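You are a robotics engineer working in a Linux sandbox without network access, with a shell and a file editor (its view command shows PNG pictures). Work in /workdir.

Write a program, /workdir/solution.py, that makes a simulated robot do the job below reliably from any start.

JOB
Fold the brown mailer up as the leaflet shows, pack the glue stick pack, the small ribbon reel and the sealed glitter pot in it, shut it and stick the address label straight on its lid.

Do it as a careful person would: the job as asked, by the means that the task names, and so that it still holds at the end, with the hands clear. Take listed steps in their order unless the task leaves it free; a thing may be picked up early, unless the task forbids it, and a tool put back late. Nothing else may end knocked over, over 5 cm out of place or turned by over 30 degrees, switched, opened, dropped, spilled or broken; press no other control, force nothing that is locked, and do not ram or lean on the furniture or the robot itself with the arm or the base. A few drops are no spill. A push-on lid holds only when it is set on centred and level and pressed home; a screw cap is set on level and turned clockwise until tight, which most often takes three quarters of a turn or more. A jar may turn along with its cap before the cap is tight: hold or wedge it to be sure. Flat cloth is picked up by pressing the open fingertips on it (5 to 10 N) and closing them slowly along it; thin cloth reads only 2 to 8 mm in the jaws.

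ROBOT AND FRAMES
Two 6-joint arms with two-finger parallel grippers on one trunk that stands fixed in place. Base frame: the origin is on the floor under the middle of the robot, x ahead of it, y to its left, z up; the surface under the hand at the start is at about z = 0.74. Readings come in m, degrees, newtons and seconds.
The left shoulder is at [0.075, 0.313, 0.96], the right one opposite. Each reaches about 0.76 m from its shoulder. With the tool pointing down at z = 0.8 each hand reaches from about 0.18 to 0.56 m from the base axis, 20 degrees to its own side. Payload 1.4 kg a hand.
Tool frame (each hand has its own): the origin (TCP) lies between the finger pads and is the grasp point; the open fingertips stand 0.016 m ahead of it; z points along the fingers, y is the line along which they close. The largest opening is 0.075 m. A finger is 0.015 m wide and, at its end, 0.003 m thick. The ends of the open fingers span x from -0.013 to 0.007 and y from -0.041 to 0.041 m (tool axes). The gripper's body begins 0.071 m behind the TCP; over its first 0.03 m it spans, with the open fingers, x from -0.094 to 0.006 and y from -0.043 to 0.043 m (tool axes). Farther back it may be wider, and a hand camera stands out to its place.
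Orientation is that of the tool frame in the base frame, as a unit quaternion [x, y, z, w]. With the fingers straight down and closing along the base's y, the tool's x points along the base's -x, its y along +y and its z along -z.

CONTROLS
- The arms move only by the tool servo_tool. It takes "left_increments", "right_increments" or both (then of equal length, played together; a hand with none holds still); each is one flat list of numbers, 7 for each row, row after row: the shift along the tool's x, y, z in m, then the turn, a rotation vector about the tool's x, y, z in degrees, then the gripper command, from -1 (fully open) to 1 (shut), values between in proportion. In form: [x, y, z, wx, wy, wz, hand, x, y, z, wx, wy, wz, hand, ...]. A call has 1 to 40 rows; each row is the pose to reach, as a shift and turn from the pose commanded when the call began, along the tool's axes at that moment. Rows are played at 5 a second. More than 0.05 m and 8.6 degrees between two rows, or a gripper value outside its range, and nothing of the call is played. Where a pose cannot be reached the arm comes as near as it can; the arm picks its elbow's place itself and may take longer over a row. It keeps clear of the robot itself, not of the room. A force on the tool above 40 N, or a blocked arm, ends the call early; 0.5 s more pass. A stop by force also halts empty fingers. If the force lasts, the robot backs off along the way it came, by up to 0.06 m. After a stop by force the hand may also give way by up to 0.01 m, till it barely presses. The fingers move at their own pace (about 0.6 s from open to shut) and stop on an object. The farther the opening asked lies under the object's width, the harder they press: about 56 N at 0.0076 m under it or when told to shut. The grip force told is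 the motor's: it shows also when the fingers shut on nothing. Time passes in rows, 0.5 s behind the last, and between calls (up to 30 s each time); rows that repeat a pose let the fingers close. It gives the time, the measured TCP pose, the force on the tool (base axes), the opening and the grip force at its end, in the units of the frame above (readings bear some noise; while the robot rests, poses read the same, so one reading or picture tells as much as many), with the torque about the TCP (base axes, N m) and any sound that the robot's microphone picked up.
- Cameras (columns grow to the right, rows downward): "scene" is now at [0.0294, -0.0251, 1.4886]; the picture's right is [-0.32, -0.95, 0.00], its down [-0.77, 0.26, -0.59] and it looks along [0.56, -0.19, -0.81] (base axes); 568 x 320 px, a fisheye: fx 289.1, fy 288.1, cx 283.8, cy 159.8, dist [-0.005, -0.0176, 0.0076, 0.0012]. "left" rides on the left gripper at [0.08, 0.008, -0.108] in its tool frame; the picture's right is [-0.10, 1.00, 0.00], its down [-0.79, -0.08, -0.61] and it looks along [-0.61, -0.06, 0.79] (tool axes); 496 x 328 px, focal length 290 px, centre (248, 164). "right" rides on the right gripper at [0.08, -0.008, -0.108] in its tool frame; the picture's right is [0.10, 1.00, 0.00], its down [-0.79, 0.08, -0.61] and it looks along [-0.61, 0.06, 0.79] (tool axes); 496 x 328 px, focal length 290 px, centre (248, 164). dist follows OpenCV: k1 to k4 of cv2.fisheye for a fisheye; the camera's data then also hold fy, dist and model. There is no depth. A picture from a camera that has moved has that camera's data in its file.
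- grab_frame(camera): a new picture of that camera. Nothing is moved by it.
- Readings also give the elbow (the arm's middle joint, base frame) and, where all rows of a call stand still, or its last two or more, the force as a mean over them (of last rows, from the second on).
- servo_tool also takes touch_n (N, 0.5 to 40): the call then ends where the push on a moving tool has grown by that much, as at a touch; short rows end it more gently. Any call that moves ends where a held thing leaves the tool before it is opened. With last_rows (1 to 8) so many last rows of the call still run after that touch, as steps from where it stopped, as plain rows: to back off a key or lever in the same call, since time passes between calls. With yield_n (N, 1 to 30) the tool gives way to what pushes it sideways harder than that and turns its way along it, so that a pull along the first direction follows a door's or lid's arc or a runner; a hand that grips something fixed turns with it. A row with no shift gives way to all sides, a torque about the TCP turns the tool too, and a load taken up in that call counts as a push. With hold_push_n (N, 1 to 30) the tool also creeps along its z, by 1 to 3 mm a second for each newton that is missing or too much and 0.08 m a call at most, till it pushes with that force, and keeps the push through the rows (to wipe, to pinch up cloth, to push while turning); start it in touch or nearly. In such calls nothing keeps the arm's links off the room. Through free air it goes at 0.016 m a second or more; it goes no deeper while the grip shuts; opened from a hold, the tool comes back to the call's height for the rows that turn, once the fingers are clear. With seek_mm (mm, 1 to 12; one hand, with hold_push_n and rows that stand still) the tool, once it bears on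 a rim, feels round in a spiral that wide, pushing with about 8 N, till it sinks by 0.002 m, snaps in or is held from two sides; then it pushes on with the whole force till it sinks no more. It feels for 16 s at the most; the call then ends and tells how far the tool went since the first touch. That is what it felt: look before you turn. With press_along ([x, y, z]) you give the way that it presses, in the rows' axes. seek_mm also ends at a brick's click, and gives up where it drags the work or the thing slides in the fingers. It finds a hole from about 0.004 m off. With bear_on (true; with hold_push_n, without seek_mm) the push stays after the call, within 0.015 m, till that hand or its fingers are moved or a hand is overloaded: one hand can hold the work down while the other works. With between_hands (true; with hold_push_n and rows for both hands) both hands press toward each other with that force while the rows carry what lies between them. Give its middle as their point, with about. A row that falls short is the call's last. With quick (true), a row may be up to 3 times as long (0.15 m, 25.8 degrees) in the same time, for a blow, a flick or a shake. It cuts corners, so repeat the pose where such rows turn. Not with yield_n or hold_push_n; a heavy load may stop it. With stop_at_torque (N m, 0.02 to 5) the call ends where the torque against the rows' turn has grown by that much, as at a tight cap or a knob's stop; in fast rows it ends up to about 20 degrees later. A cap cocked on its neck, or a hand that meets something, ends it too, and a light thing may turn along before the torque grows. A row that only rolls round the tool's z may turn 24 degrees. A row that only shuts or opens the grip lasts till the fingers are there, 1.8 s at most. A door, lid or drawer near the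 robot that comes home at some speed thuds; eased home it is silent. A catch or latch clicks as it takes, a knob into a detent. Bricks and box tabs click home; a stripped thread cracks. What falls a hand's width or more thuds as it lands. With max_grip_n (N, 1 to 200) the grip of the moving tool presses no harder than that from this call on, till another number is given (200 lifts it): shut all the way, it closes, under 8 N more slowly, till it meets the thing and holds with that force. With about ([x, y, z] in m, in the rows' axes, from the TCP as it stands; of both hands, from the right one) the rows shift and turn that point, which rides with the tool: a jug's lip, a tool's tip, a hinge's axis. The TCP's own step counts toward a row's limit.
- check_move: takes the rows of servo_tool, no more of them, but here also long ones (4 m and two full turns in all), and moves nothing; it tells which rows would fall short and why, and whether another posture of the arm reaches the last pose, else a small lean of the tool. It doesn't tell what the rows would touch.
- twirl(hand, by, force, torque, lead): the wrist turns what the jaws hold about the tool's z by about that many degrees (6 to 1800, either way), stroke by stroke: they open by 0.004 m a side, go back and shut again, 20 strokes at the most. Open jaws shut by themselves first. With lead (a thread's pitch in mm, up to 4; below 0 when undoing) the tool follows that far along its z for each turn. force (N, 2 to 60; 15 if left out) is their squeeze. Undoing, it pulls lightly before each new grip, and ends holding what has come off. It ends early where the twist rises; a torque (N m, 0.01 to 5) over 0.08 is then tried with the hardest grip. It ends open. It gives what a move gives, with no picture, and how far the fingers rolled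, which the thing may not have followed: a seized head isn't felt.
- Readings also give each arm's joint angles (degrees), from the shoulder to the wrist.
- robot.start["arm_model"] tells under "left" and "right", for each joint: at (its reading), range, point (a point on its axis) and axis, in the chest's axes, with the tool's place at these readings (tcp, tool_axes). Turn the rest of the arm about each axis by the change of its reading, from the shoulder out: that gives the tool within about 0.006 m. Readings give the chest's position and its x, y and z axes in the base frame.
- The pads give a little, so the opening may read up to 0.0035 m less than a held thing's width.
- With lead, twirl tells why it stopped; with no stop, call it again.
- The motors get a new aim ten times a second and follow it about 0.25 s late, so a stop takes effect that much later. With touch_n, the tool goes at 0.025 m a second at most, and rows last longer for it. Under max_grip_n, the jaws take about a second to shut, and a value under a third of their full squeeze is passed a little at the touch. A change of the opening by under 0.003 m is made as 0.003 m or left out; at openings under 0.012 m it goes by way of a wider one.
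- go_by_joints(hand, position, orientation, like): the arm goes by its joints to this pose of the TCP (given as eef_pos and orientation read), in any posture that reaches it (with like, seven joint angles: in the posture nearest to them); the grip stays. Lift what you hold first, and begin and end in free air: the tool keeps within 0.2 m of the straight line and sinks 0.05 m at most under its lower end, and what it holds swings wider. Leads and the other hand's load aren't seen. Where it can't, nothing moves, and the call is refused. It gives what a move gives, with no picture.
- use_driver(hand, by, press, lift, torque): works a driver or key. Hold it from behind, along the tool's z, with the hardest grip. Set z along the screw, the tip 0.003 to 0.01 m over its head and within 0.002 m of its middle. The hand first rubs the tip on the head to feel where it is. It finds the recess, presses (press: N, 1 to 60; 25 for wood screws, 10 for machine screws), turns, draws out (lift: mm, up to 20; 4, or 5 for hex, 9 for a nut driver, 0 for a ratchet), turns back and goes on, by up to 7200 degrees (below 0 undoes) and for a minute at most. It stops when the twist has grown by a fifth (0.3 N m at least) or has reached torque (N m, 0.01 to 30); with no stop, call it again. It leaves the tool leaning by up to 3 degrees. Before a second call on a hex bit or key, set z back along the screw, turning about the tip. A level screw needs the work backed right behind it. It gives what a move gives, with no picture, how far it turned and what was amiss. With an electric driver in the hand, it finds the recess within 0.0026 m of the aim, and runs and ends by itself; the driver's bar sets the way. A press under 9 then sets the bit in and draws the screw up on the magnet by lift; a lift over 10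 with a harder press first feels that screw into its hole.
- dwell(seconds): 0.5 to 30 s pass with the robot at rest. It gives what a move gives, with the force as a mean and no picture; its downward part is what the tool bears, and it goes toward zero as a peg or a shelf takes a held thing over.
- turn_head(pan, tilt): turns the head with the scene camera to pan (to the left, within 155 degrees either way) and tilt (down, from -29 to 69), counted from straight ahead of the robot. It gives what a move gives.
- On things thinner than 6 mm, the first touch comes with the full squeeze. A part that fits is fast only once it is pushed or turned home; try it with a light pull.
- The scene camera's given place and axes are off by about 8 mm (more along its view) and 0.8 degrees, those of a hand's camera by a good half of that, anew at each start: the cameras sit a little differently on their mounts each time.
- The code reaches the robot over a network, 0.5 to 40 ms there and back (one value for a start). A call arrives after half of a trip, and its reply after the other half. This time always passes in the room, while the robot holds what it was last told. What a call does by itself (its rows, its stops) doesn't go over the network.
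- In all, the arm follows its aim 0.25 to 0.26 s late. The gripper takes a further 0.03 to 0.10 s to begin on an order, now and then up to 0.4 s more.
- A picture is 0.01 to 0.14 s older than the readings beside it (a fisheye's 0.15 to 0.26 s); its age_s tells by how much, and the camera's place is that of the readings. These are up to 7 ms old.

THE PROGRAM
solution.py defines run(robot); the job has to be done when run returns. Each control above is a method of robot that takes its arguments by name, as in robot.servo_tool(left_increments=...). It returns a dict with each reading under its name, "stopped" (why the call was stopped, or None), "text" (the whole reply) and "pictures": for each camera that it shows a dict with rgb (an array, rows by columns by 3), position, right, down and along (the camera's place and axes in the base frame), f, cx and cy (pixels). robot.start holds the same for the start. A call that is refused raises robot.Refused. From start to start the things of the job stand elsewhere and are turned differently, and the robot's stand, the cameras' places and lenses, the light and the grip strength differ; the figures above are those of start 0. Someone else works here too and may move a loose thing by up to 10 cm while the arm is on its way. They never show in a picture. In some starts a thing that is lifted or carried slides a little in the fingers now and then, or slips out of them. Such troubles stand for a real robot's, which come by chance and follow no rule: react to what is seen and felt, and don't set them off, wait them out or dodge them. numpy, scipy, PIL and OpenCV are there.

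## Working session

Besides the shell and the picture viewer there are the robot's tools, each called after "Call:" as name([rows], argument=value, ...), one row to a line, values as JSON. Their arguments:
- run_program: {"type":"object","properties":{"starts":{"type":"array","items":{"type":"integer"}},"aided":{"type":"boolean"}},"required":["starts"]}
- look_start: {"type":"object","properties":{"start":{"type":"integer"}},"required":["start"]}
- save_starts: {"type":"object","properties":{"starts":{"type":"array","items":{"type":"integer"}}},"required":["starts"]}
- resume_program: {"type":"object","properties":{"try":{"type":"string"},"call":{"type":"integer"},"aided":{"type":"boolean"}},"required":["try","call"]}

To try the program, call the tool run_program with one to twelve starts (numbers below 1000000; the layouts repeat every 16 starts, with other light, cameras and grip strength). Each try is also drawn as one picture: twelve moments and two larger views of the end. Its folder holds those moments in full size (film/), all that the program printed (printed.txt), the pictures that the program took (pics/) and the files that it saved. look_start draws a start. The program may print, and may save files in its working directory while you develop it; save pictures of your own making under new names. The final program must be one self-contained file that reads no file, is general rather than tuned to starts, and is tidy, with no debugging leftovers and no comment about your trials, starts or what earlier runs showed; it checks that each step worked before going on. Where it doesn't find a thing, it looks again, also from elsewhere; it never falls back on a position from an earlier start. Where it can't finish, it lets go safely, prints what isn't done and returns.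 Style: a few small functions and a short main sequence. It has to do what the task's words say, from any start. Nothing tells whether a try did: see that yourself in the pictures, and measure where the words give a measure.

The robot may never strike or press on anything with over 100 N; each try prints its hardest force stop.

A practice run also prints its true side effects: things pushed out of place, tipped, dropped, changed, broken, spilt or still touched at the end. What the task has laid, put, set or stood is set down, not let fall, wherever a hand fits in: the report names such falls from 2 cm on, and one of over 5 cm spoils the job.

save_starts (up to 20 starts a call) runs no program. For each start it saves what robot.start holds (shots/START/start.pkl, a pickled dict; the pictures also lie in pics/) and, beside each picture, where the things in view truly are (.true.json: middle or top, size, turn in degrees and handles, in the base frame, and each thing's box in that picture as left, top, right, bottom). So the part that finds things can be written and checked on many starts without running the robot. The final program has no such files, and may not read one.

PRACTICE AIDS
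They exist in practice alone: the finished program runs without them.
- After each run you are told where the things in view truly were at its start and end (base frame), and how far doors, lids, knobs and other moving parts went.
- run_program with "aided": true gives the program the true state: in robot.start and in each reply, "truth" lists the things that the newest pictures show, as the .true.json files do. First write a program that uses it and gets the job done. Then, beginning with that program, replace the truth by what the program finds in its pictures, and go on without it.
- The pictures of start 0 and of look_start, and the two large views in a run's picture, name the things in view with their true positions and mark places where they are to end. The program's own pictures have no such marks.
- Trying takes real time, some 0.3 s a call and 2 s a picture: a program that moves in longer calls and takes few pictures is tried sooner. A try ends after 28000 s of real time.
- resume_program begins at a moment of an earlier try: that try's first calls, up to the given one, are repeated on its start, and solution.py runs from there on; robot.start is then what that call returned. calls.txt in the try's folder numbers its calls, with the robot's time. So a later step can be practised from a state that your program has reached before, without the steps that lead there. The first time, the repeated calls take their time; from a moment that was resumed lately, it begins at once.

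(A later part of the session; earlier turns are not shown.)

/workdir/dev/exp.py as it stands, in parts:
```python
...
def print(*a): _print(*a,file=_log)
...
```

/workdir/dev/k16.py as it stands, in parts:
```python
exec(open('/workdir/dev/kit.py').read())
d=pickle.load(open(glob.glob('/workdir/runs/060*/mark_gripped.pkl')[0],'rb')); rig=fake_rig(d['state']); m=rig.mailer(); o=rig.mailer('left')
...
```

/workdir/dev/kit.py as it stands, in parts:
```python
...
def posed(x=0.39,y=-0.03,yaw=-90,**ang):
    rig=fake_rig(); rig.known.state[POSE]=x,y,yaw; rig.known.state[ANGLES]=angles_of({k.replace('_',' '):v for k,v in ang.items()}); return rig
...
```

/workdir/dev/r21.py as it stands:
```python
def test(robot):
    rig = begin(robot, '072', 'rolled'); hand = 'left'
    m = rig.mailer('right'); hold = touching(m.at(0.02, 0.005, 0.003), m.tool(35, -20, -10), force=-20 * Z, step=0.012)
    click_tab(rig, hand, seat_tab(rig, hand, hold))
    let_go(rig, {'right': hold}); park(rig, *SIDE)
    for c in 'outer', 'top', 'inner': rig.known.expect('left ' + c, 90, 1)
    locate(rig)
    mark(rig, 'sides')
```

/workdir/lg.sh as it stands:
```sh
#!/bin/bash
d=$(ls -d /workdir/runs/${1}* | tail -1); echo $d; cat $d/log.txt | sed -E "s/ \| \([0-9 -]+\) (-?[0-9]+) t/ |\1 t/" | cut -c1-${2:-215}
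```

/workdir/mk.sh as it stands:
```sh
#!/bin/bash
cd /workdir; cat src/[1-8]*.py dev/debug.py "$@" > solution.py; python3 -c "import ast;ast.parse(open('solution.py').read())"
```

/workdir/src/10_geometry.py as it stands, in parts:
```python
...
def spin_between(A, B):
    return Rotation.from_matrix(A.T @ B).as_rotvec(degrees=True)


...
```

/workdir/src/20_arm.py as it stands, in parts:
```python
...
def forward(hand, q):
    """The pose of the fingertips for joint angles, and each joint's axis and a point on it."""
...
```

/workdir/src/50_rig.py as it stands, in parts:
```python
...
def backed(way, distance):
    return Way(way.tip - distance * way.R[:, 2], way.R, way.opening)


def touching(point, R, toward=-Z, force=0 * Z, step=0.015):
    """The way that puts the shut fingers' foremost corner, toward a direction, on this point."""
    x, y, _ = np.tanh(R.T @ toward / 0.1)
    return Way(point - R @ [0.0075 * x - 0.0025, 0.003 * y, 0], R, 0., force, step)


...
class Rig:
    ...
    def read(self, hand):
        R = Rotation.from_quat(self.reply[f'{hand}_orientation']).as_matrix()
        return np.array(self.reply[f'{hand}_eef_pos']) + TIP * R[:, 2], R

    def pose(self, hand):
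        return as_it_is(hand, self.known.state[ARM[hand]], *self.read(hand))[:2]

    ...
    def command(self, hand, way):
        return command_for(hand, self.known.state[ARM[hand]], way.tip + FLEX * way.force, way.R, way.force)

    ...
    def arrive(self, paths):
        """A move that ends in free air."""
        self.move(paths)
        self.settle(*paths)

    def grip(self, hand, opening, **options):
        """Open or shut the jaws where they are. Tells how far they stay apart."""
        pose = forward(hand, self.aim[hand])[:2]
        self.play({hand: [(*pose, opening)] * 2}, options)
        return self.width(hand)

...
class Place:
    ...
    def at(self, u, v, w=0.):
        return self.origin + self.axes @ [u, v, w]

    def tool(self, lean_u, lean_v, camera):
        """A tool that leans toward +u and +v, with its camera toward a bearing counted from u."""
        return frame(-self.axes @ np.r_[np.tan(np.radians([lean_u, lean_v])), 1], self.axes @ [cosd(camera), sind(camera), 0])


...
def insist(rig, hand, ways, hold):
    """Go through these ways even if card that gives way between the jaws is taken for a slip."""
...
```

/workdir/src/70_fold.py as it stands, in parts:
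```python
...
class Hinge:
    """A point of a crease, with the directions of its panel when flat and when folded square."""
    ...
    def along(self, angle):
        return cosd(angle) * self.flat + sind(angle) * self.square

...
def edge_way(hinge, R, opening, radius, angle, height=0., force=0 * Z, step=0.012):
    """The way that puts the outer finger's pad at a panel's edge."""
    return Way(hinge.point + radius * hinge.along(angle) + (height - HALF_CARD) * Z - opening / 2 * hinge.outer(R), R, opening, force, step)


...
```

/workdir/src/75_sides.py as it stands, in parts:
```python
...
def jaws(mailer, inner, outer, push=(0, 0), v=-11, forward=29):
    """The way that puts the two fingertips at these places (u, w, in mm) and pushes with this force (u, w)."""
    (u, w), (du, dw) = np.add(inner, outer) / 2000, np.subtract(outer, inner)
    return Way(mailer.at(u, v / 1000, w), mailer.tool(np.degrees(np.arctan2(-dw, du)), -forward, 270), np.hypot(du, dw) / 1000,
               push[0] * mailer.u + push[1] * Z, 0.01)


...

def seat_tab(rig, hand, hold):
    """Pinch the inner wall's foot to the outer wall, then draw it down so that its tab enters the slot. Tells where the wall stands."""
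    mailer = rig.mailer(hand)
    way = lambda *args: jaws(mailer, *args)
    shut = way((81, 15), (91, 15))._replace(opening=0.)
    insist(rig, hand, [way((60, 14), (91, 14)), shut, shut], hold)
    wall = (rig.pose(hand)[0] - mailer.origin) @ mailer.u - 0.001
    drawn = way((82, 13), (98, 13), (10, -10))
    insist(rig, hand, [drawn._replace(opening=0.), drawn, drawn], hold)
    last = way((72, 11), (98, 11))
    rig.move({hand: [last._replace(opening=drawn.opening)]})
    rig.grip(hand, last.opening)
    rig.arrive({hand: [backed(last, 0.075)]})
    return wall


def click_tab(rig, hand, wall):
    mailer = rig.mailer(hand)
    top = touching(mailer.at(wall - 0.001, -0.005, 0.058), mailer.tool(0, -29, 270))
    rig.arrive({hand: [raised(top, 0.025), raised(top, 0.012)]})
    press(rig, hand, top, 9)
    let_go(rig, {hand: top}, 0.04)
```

Call:
resume_program(try="072_start9", call=205, aided=true)

```text
start 9: the program ran to its end; ended at 486 s after 5 calls; force stops 0; side effects: order box is still touched; order box left inner is still touched; picture: runs/074_start9/film.png
truly, at the start (base frame, m): brown mailer middle [0.428, 0.02, 0.741], turned -122.0 degrees; glue stick pack middle [0.567, 0.437, 0.757], turned -169.0 degrees; brown mailer inside top [0.431, 0.018, 0.743], turned -122.0 degrees; small ribbon reel middle [0.495, 0.286, 0.764], turned 36.0 degrees; sealed glitter pot middle [0.448, 0.405, 0.765], turned 146.0 degrees; address label middle [0.488, -0.289, 0.815], turned -122.0 degrees; label feeder middle [0.527, -0.314, 0.777], turned -122.0 degrees; brown mailer right inner wall middle [0.336, -0.128, 0.741], turned to -0.0 degrees (shut 90.0, open 0.0); brown mailer right wall top middle [0.351, -0.103, 0.741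], turned to -0.0 degrees (shut 90.0, open 0.0); order parts board middle [0.49, 0.346, 0.746], turned -90.0 degrees; brown mailer right back ear middle [0.436, -0.112, 0.741], turned to 0.0 degrees (shut 90.0, open 0.0); brown mailer right outer wall middle [0.367, -0.078, 0.741], turned to -0.0 degrees (shut 90.0, open 0.0); brown mailer right lid wing middle [0.509, -0.144, 0.741], turned to 0.0 degrees (shut 90.0, open 0.0); brown mailer right front ear middle [0.306, -0.031, 0.741], turned to -0.0 degrees (shut 90.0, open 0.0)
truly, at the end (base frame, m): brown mailer middle [0.396, -0.024, 0.742], turned -92.0 degrees; brown mailer left front ear middle [0.37, 0.062, 0.767], turned to 89.4 degrees (shut 90.0, open 0.0); brown mailer left outer wall middle [0.399, 0.064, 0.768], turned to 89.5 degrees (shut 90.0, open 0.0); brown mailer left inner wall middle [0.399, 0.057, 0.77], turned to 97.2 degrees (shut 90.0, open 0.0); brown mailer left wall top middle [0.399, 0.061, 0.795], turned to 82.0 degrees (shut 90.0, open 0.0); brown mailer front wall middle [0.345, -0.022, 0.768], turned to 89.9 degrees (shut 90.0, open 0.0); brown mailer back wall middle [0.447, -0.026, 0.768], turned to 90.2 degrees (shut 90.0, open 0.0); brown mailer right inner wall middle [0.393, -0.106, 0.769], turned to 93.0 degrees (shut 90.0, open 0.0); brown mailer right outer wall middle [0.393, -0.113, 0.768], turned to 89.5 degrees (shut 90.0, open 0.0); brown mailer right wall top middle [0.393, -0.109, 0.795], turned to 86.2 degrees (shut 90.0, open 0.0); brown mailer lid middle [0.448, -0.026, 0.844], turned to -0.5 degrees (shut 90.0, open 0.0); brown mailer left lid wing middle [0.451, 0.07, 0.845], turned to 0.1 degrees (shut 90.0, open 0.0); brown mailer tuck flap middle [0.448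, -0.026, 0.917], turned to -0.4 degrees (shut 90.0, open 0.0); order parts board middle [0.49, 0.346, 0.746], turned -90.0 degrees; label feeder middle [0.516, -0.317, 0.777], turned -114.0 degrees; order leaflet middle [0.825, -0.074, 0.873], turned -103.0 degrees
truly, parts that move: brown mailer right inner wall turns from 90 (shut) to 0 (open) degrees: -0 at the start, -0 to 93 on the way, 93 at the end; brown mailer right wall top turns from 90 (shut) to 0 (open) degrees: -0 at the start, -0 to 86.2 on the way, 86.2 at the end; brown mailer right back ear turns from 90 (shut) to 0 (open) degrees: 0 at the start, 0 to 0 on the way, 0 at the end; brown mailer right outer wall turns from 90 (shut) to 0 (open) degrees: -0 at the start, -0 to 89.5 on the way, 89.5 at the end; brown mailer right lid wing turns from 90 (shut) to 0 (open) degrees: 0 at the start, 0 to 1.2 on the way, 1.2 at the end; brown mailer right front ear turns from 90 (shut) to 0 (open) degrees: -0 at the start, -0 to -0 on the way, -0 at the end; brown mailer left front ear turns from 90 (shut) to 0 (open) degrees: 89.3 at the start, 89.3 to 89.6 on the way, 89.4 at the end; brown mailer left inner wall turns from 90 (shut) to 0 (open) degrees: 45.1 at the start, 45.1 to 113.4 on the way, 97.2 at the end
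```

```bash
cd /workdir; ./lg.sh "" 170
```

```text
/workdir/runs/074_start9
206 insist: l(-73 -10 15) e(3 1 1) F(2 0 -0) w31 |-92 t0 back=90 front=90 LbackE=89 LfrontE=89 Linner=66 Louter=88 Ltop=88 RbackE=89 RfrontE=89 Rinner=93 Router=90 Rtop=8
207 insist: l(-83 -10 15) e(3 1 0) F(3 3 -1) w8/50N |-92 t0 Linner=113 Louter=90 Ltop=67
208 insist: l(-83 -10 15) e(3 1 0) F(2 2 -0) w8/50N |-92 t0 
209 insist: l(-91 -14 12) e(-1 -3 -1) F(12 0 12) w8/50N |-92 t0 
   >> heard: click | stopped in row 1 (left hand): the arm was blocked (hand on something outside); the commanded pose is now the measured one
   !! a move ended early: stopped in row 1 (left hand): the arm was blocked (hand on something outside); the commanded pose is now the measured one {'left': [53]}
210 insist: l(-83 -9 10) e(7 2 -3) F(1 0 2) w17 |-92 t0 Linner=97 Ltop=82
~~~~~~~^^^^^^^^^^^^^^^^^
  File "solution.py", line 1134, in seat_tab
    insist(rig, hand, [drawn._replace(opening=0.), drawn, drawn], hold)
    ~~~~~~^^^^^^^^^^^^^^^^^^^^^^^^^^^^^^^^^^^^^^^^^^^^^^^^^^^^^^^^^^^^^
  File "solution.py", line 648, in insist
    rig.move(paths)
    ~~~~~~~~^^^^^^^
  File "solution.py", line 1184, in _dbg_move
    try: _move(rig, paths, *a, **k)
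         ~~~~~^^^^^^^^^^^^^^^^^^^^^
  File "solution.py", line 559, in move
    self.play({hand: rows[hand][first:first + 41] for hand in paths}, options)
    ~~~~~~~~~^^^^^^^^^^^^^^^^^^^^^^^^^^^^^^^^^^^^^^^^^^^^^^^^^^^^^^^^^^^^^^^^^
  File "solution.py", line 577, in play
    raise (Slip if 'left the tool' in why else Trouble)(f'a move ended early: {why}')
<run_path>.Trouble: a move ended early: stopped in row 1 (left hand): the arm was blocked (hand on something outside); the commanded pose is now the measured one
```

```bash
cd /workdir; python3 - <<'EOF'
s=open('src/75_sides.py').read()
d=s.index('def seat_tab'); e=s.index('def click_tab')
s=s[:d]+'''def seat_tab(rig, hand, hold):
    """Pinch the inner wall's foot to the outer wall, then draw it down so that its tab enters the slot. Tells where the wall stands."""
    mailer, clicks = rig.mailer(hand), rig.clicks
    way = lambda *args: jaws(mailer, *args)
    for push in (6, -7), (7, -9), (5, -11):
        shut, drawn = way((81, 15), (91, 15))._replace(opening=0.), way((81, 13), (97, 13), push)
        insist(rig, hand, [way((60, 14), (91, 14)), shut], hold)
        wall = (rig.pose(hand)[0] - mailer.origin) @ mailer.u - 0.001
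        insist(rig, hand, [drawn._replace(opening=0.), drawn, way((77, 11), (93, 11))], hold)
        if rig.clicks > clicks:
            break
    last = way((72, 11), (98, 11))
    rig.grip(hand, last.opening)
    rig.arrive({hand: [backed(last, 0.075)]})
    return wall


'''+s[e:]
open('src/75_sides.py','w').write(s)
EOF
./mk.sh dev/r21.py; cat > dev/k17.py <<'EOF'
exec(open('/workdir/dev/kit.py').read())
rig=posed(0.39,-0.02,-90); m=rig.mailer('left')
def off(h,w):
    a=forward(h,rig.command(h,w)[0]); b=forward(h,rig.command(h,w._replace(force=0*Z))[0]); return np.round(1000*(a[0]-b[0])),round(1000*np.linalg.norm(a[0]-b[0])),round(np.linalg.norm(spin_between(a[1],b[1])),1)
for p in (10,-10),(6,-7),(7,-9),(10,-8),(0,-24): print(p,off('left',jaws(m,(82,13),(98,13),p)))
print(off('left',touching(m.at(0.02,0.005,0.003),m.tool(35,-20,-10),force=-20*Z)))
hinge, R = Hinge(rig, 'left top', -0.026), m.tool(7, -5, 270)
print(off('left',edge_way(hinge,R,0.06,0.0555,0,force=-11*hinge.along(0))))
EOF
python3 dev/k17.py
```

```text
(10, -10) (array([-56.,  92., -35.]), 113, np.float64(21.1))
(6, -7) (array([-36.,  58., -27.]), 73, np.float64(13.4))
(7, -9) (array([-45.,  69., -32.]), 88, np.float64(16.2))
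(10, -8) (array([-49.,  88., -31.]), 105, np.float64(19.7))
(0, -24) (array([-81.,  53., -60.]), 114, np.float64(19.1))
(array([-87.,  77., -78.]), 140, np.float64(23.4))
(array([ 13., -58.,  17.]), 62, np.float64(12.2))
```

Call:
resume_program(try="072_start9", call=205, aided=true)

```text
start 9: the program ran to its end; ended at 499 s after 13 calls; force stops 0; side effects: none; picture: runs/075_start9/film.png
truly, at the start (base frame, m): brown mailer middle [0.428, 0.02, 0.741], turned -122.0 degrees; glue stick pack middle [0.567, 0.437, 0.757], turned -169.0 degrees; brown mailer inside top [0.431, 0.018, 0.743], turned -122.0 degrees; small ribbon reel middle [0.495, 0.286, 0.764], turned 36.0 degrees; sealed glitter pot middle [0.448, 0.405, 0.765], turned 146.0 degrees; address label middle [0.488, -0.289, 0.815], turned -122.0 degrees; label feeder middle [0.527, -0.314, 0.777], turned -122.0 degrees; brown mailer right inner wall middle [0.336, -0.128, 0.741], turned to -0.0 degrees (shut 90.0, open 0.0); brown mailer right wall top middle [0.351, -0.103, 0.741], turned to -0.0 degrees (shut 90.0, open 0.0); order parts board middle [0.49, 0.346, 0.746], turned -90.0 degrees; brown mailer right back ear middle [0.436, -0.112, 0.741], turned to 0.0 degrees (shut 90.0, open 0.0); brown mailer right outer wall middle [0.367, -0.078, 0.741], turned to -0.0 degrees (shut 90.0, open 0.0); brown mailer right lid wing middle [0.509, -0.144, 0.741], turned to 0.0 degrees (shut 90.0, open 0.0); brown mailer right front ear middle [0.306, -0.031, 0.741], turned to -0.0 degrees (shut 90.0, open 0.0)
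truly, at the end (base frame, m): brown mailer middle [0.392, -0.021, 0.741], turned -92.0 degrees; glue stick pack middle [0.567, 0.437, 0.757], turned -169.0 degrees; brown mailer inside top [0.396, -0.021, 0.743], turned -92.0 degrees; small ribbon reel middle [0.495, 0.286, 0.764], turned 36.0 degrees; sealed glitter pot middle [0.448, 0.405, 0.765], turned 146.0 degrees; address label middle [0.474, -0.299, 0.815], turned -114.0 degrees; brown mailer right wall top middle [0.389, -0.106, 0.795], turned to 86.2 degrees (shut 90.0, open 0.0); brown mailer right lid wing middle [0.44, -0.119, 0.845], turned to 1.2 degrees (shut 90.0, open 0.0); brown mailer right outer wall middle [0.389, -0.109, 0.768], turned to 89.5 degrees (shut 90.0, open 0.0); brown mailer right inner wall middle [0.389, -0.102, 0.769], turned to 93.0 degrees (shut 90.0, open 0.0); brown mailer left wall top middle [0.395, 0.064, 0.795], turned to 88.7 degrees (shut 90.0, open 0.0); brown mailer left front ear middle [0.366, 0.065, 0.767], turned to 89.4 degrees (shut 90.0, open 0.0); brown mailer left lid wing middle [0.447, 0.074, 0.845], turned to 0.1 degrees (shut 90.0, open 0.0); order parts board middle [0.49, 0.346, 0.746], turned -90.0 degrees; label feeder middle [0.516, -0.317, 0.777], turned -114.0 degrees; brown mailer left outer wall middle [0.395, 0.068, 0.768], turned to 89.5 degrees (shut 90.0, open 0.0)
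truly, parts that move: brown mailer right inner wall turns from 90 (shut) to 0 (open) degrees: -0 at the start, -0 to 93 on the way, 93 at the end; brown mailer right wall top turns from 90 (shut) to 0 (open) degrees: -0 at the start, -0 to 86.2 on the way, 86.2 at the end; brown mailer right back ear turns from 90 (shut) to 0 (open) degrees: 0 at the start, 0 to 0 on the way, 0 at the end; brown mailer right outer wall turns from 90 (shut) to 0 (open) degrees: -0 at the start, -0 to 89.5 on the way, 89.5 at the end; brown mailer right lid wing turns from 90 (shut) to 0 (open) degrees: 0 at the start, 0 to 1.2 on the way, 1.2 at the end; brown mailer right front ear turns from 90 (shut) to 0 (open) degrees: -0 at the start, -0 to -0 on the way, -0 at the end; brown mailer left front ear turns from 90 (shut) to 0 (open) degrees: 89.3 at the start, 89.3 to 89.6 on the way, 89.4 at the end; brown mailer left inner wall turns from 90 (shut) to 0 (open) degrees: 45.1 at the start, 45.1 to 113.2 on the way, 90.5 at the end
```

```bash
cd /workdir; ./lg.sh "" 170
```

```text
/workdir/runs/075_start9
206 insist: l(-73 -10 15) e(3 1 1) F(2 0 -0) w31 |-92 t0 back=90 front=90 LbackE=89 LfrontE=89 Linner=66 Louter=88 Ltop=88 RbackE=89 RfrontE=89 Rinner=93 Router=90 Rtop=8
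207 insist: l(-83 -10 15) e(3 1 0) F(3 3 -1) w8/50N |-92 t0 Linner=113 Louter=90 Ltop=67
208 insist: l(-87 -12 14) e(2 -1 1) F(9 1 11) w8/50N |-92 t0 
209 insist: l(-91 -13 10) e(-2 -2 -3) F(6 1 5) w17/4N |-92 t0 Linner=102 Ltop=78
   >> heard: click
210 insist: l(-80 -9 14) e(5 2 3) F(1 2 -0) w16 |-92 t0 Linner=99 Ltop=80
211 grip l(-80 -11 14) F(0 -1 0) w26.5/0N |-92 t0 
212 arrive: l(-85 -49 76) e(-0 -1 -1) F(2 2 0) w26 |-92 t0 
213 arrive: l(-82 0 74) e(-2 1 1) F(-0 -0 0) w0 |-92 t0 
214 press: l(-80 -1 56) e(0 -0 -4) F(-1 -1 10) w0 |-92 t0 Linner=90 Ltop=89
215 arrive: l(-80 2 103) e(1 3 2) F(0 -1 -1) w0 |-92 t0 
216 arrive: r(16 8 100) e(-0 0 3) F(1 -2 -1) w0 |-92 t0 
217 arrive: l(-313 -159 189) e(1 -2 -1) F(0 2 0) w0 r(286 -139 190) e(-0 -5 -0) F(-0 1 -0) w0 |-92 t0 
218   look scene ok n288 0.85  (400 -21 -92) front=87~1 back=90~1 LfrontE=84~2 LbackE=88~2 Louter=90~1 Ltop=90~1 Linner=90~1 RfrontE=85~2 RbackE=89~2 Router=90~1 Rtop=90~
== sides: call 218, t=0 s, real 99 s
```

```bash
cd /workdir && ls && wc -l src/*.py dev/debug.py
```

```text
dev
lg.sh
mk.sh
pics
runs
shots
solution.py
src
start0
v
   89 src/10_geometry.py
   69 src/20_arm.py
   97 src/30_mailer.py
  222 src/40_vision.py
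  237 src/50_rig.py
  113 src/60_shift.py
  221 src/70_fold.py
  100 src/75_sides.py
   82 dev/debug.py
 1230 total
```

```bash
cd /workdir && cat src/10_geometry.py src/20_arm.py src/30_mailer.py
```

```text
"""Fold the mailer, pack the three items, shut it and stick the address label on its lid.

Lengths are in metres and angles in degrees. The mailer's own axes are u (to its right), v (from the
front wall to the lid) and w (up). Its pose, its crease angles and the errors of both arms and of all
cameras are estimated together by fitting a model of the blank to the edges seen in the pictures.
"""
from collections import namedtuple

import cv2
import numpy as np
from scipy.ndimage import map_coordinates, uniform_filter1d
from scipy.spatial.transform import Rotation

TABLE = 0.74
SIDE = {'left': 1, 'right': -1}
OTHER = {'left': 'right', 'right': 'left'}
X, Y, Z = np.eye(3)
DOWN = np.diag([-1., 1, -1])


class Trouble(Exception):
    """A step did not go as planned."""


class Slip(Trouble):
    """What was between the jaws has left them."""


# ---------------------------------------------------------------- geometry

def sind(a):
    return np.sin(np.radians(a))


def cosd(a):
    return np.cos(np.radians(a))


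def wrap(a):
    return (a + 180) % 360 - 180


def unit(v):
    return v / (np.linalg.norm(v, axis=-1, keepdims=True) + 1e-12)


def spin(vector):
    return cv2.Rodrigues(np.radians(np.asarray(vector, float)))[0]


def spin_between(A, B):
    return Rotation.from_matrix(A.T @ B).as_rotvec(degrees=True)


def frame(z, x):
    z = unit(z)
    x = unit(x - z * (z @ x))
    return np.column_stack([x, np.cross(z, x), z])


def shifts(axes):
    """Twists (velocity of the origin, rate of turn) of unit shifts along these axes."""
    return np.hstack([axes, 0 * axes])


def turns(axes, points):
    """Twists of turns by one degree about these axes through these points."""
    return np.radians(np.hstack([np.cross(points, axes), axes]))


def camera_of(picture):
    return np.array(picture['position']), np.column_stack([picture['right'], picture['down'], picture['along']])


def project(picture, camera, points):
    """Pixels of points in the base frame."""
    d = (points - camera[0]) @ camera[1]
    centre = [picture['cx'], picture['cy']]
    if picture.get('model') != 'fisheye':
        return d[..., :2] / np.maximum(d[..., 2:], 1e-3) * picture['f'] + centre
    r = np.hypot(d[..., :1], d[..., 1:2]) + 1e-9
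    a = np.arctan2(r, d[..., 2:])
    a = a * (1 + sum(k * a ** (2 * i + 2) for i, k in enumerate(picture['dist'])))
    return d[..., :2] * a / r * [picture['f'], picture['fy']] + centre


def sample(image, pixels):
    return map_coordinates(image, [pixels[..., 1], pixels[..., 0]], order=1, cval=np.nan)


# ---------------------------------------------------------------- the arms

LIMITS = np.array([[-148, 173], [-88, 118], [2, 175], [-88, 88], [2, 178], [-118, 118]], float)
STIFFNESS = np.array([80, 80, 80, 11, 11, 11.])  # N m per radian
TIP = 0.016                                      # the fingertips stand this far ahead of the TCP


def shoulder(hand):
    return np.array([0.06, 0.3 * SIDE[hand], 0.96])


def joints(hand, tip, R):
    """Joint angles for a pose of the fingertips, and how many degrees they stay within their limits."""
    s = SIDE[hand]
    wrist = tip - R @ [0.044, 0, 0.1663 + TIP] - shoulder(hand)
    swing = np.degrees(np.arctan2(wrist[1], wrist[0]))
    pitch, yaw, roll = Rotation.from_matrix(spin(-swing * Z) @ R @ DOWN).as_euler('YXZ', degrees=True)
    r, h = np.hypot(*wrist[:2]) - 0.02 + 0.074 * sind(pitch), wrist[2] + 0.074 * cosd(pitch)
    a, b, d = 0.264, 0.2522, np.hypot(r, h)
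    bend, rise = np.degrees(np.arccos(np.clip([(d * d - a * a - b * b) / (2 * a * b), (d * d + a * a - b * b) / (2 * a * d)], -1, 1)))
    upper, elbow = np.degrees(np.arctan2(r, h)) - rise, bend + 13.76
    q = np.array([-s * swing, upper, elbow, 180 + pitch - upper - elbow, 90 + s * yaw, s * roll])
    return q, min(*(q - LIMITS[:, 0]), *(LIMITS[:, 1] - q), 1000 * (a + b - d) - 2)


def forward(hand, q):
    """The pose of the fingertips for joint angles, and each joint's axis and a point on it."""
    s = SIDE[hand]
    links = [(shoulder(hand), -s * Z, 0), ([0.02, 0, 0], Y, 0), ([0, 0, 0.264], Y, 90),
             ([0.245, 0, 0.06], Y, 90), ([0, 0, -0.074], s * X, 90), ([0, 0, 0], s * Z, 0)]
    p, R, axes, points = np.zeros(3), np.eye(3), [], []
    for (offset, axis, zero), angle in zip(links, q):
        p = p + R @ offset
        axes.append(R @ axis)
        points.append(p)
        R = R @ spin(axis * (angle - zero))
    return p + R @ [-0.044, 0, -0.1663 - TIP], R @ DOWN, np.array(axes), np.array(points)


def as_it_is(hand, errors, tip, R):
    """The true pose for a pose that is read, and the twists of the errors: shift, tilt, joint offsets."""
    tilt, base = spin([*errors[3:5], 0]), shoulder(hand)
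    tip, R, axes, points = forward(hand, joints(hand, tip, R)[0] + errors[5:11])
    moved = (np.vstack([tip, base, base, points]) - base) @ tilt.T + base + errors[:3]
    return moved[0], tilt @ R, np.vstack([shifts(np.eye(3)), turns(np.vstack([X, Y, axes @ tilt.T]), moved[1:])])


def command_for(hand, errors, tip, R, force):
    """The joint angles to command for the soft arm to be at a true pose and exert a force there."""
    tilt, base = spin([*errors[3:5], 0]), shoulder(hand)
    tip = tilt.T @ (tip - errors[:3] - base) + base
    q, margin = joints(hand, tip, tilt.T @ R)
    axes, points = forward(hand, q)[2:]
    q = q - errors[5:11] + np.degrees(np.cross(axes, tip - points) @ force / STIFFNESS)
    return q, min(margin + 5, *(q - LIMITS[:, 0]), *(LIMITS[:, 1] - q), q[2] - 16)


def arm_balls(hand, tip, R, opening):
    """Balls (x, y, z, radius) that fill the fingers, the gripper with its camera, and the arm."""
    finger = [(-2, 2, -4, 6), (-6, 3, -14, 9), (-5, 6, -28, 11), (-20, 5, -28, 11), (-9, 10, -48, 16), (-34, 10, -48, 16),
              (-12, 14, -70, 19), (-38, 14, -70, 19), (-62, 14, -70, 19)]
    body = [(x, y, -102, 22) for x in (-12, -44, -76) for y in (-25, 25)] + [(-44, 0, -140, 36), (40, 0, -150, 20), (88, 0, -141, 26)]
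    balls = np.array([(x, s * (y + 500 * opening), z, r) for s in (-1, 1) for x, y, z, r in finger] + body) / 1000
    balls[:, :3] = tip + balls[:, :3] @ R.T
    axes, points = forward(hand, joints(hand, tip, R)[0])[2:]
    motor = [(*(points[4] + SIDE[hand] * out * axes[4]), 0.036) for out in (0.045, 0.072)]
    links = np.vstack([np.linspace(a, b, 6) for a, b in zip(points[1:4], points[2:5])])
    return np.vstack([balls, motor, np.c_[links, np.full(len(links), 0.05)]])

# ---------------------------------------------------------------- the mailer

Panel = namedtuple('Panel', 'parent crease way outline')
HALF_CARD = 0.0015


def mailer_panels():
    """Each panel's parent, a point of its crease, the way it points and its outline, all as it lies flat."""
    middle = {
        'base': (None, 0, 0, [(88.5, -51.5), (88.5, 51.5)]),
        'front': ('base', -51.5, -1, [(0, -94), (8.5, -98.5), (11, -104.5), (85, -104.5), (85, -51.5)]),
        'back': ('base', 51.5, 1, [(85, 51.5), (85, 104.5)]),
        'lid': ('back', 104.5, 1, [(77, 104.5), (77, 204)]),
        'flap': ('lid', 204, 1, [(73, 204), (73, 233), (70, 241), (64, 248), (54, 252)])}
    ear = [(85, 53), (131, 53), (131, 86.5), (106, 101), (85, 101.5)]
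    sides = {
        'front ear': ('front', 85, [(u, -v) for u, v in ear[::-1]]),
        'back ear': ('back', 85, ear),
        'outer': ('base', 88.5, [(88.5, -52), (141.5, -52), (141.5, 52), (88.5, 52)]),
        'top': ('outer', 141.5, [(141.5, -48.3), (148, -48.3), (148, 48.3), (141.5, 48.3)]),
        'inner': ('top', 148, [(148, -48.3), (197, -45.7), (197, 45.7), (148, 48.3)]),
        'wing': ('lid', 77, [(77, 106.5), (88, 109), (100, 118), (112, 133), (121.5, 150), (121.5, 181), (77, 201)])}
    panels = {name: (parent, (0, v), (0, way), half + [(-a, b) for a, b in half[::-1] if a])
              for name, (parent, v, way, half) in middle.items()}
    for hand, s in SIDE.items():
        for name, (parent, u, outline) in sides.items():
            panels[f'{hand} {name}'] = (f'{hand} {parent}' if parent in sides else parent, (-s * u, 0), (-s, 0),
                                        [(-s * a, b) for a, b in outline[::-s]])
    return {name: Panel(parent, np.r_[crease, 1.5] / 1000, np.r_[way, 0.], np.array([(u, v, 1.5) for u, v in outline]) / 1000)
            for name, (parent, crease, way, outline) in panels.items()}


PANELS = mailer_panels()
NAMES = list(PANELS)
CREASES = NAMES[1:]


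def carries(crease, name):
    return name is not None and (name == crease or carries(crease, PANELS[name].parent))


def panel_map():
    """Which panel covers each square millimetre of the flat blank; -1 for none."""
    cells = np.full((600, 600), -1, np.int16)
    for k, panel in enumerate(PANELS.values()):
        cv2.fillPoly(cells, [np.int32(np.round(panel.outline[:, :2] * 1000 + 300))], k)
    return cells


def panel_at(flat):
    cell = np.int32(np.clip(np.round(flat[..., :2] * 1000 + 300), 0, 599))
    return PANEL_MAP[cell[..., 1], cell[..., 0]]


def rim_points(spacing=0.007):
    """Points along all panel outlines: the panel, the place, the outward direction and whether the card is cut there."""
    found = []
    for k, panel in enumerate(PANELS.values()):
        for a, b in zip(panel.outline, np.roll(panel.outline, -1, 0)):
            count = int(np.linalg.norm(b - a) / spacing) + 1
            for t in (np.arange(count) + 0.5) / count:
                point, out = a + t * (b - a), np.cross(unit(b - a), Z)
                beyond = panel_at(point + 0.002 * out)
                found.append((k, point, out, beyond < 0 or NAMES[beyond] != panel.parent and PANELS[NAMES[beyond]].parent != NAMES[k]))
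    return [np.array(column) for column in zip(*found)]


PANEL_MAP = panel_map()
RIM_PANEL, RIM_POINT, RIM_OUT, RIM_CUT = rim_points()
RIM_CARRIED = np.array([[carries(crease, name) for crease in CREASES] for name in NAMES])[RIM_PANEL]


def fold(pose, angles):
    """Each panel's turn and shift from flat to base coordinates, and the twists of x, y, yaw and all creases."""
    placed = {'base': (spin(pose[2] * Z), np.array([*pose[:2], TABLE]))}
    axes, points = [Z], [placed['base'][1]]
    for name, angle in zip(CREASES, angles):
        panel = PANELS[name]
        R, t = placed[panel.parent]
        axis = np.array([panel.way[1], -panel.way[0], 0])
        bent = R @ spin(axis * angle)
        axes.append(R @ axis)
        points.append(t + R @ panel.crease)
        placed[name] = bent, points[-1] - bent @ panel.crease
    R, t = map(np.array, zip(*placed.values()))
    return R, t, np.vstack([shifts(np.array([X, Y])), turns(np.array(axes), np.array(points))])


def first_hit(R, t, eye, points):
    """The panel that the ray from the eye through each point meets first; -1 for none."""
    start = np.einsum('kji,kj->ki', R, eye - t)[:, None]
    rays = (points - eye) @ R
    reach = (HALF_CARD * (1 + np.sign(start[..., 2] - HALF_CARD)) - start[..., 2]) / (rays[..., 2] + 1e-12)
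    met = (panel_at(start + reach[..., None] * rays) == np.arange(len(R))[:, None]) & (reach > 0)
    return np.where(met.any(0), np.where(met, reach, np.inf).argmin(0), -1)
```

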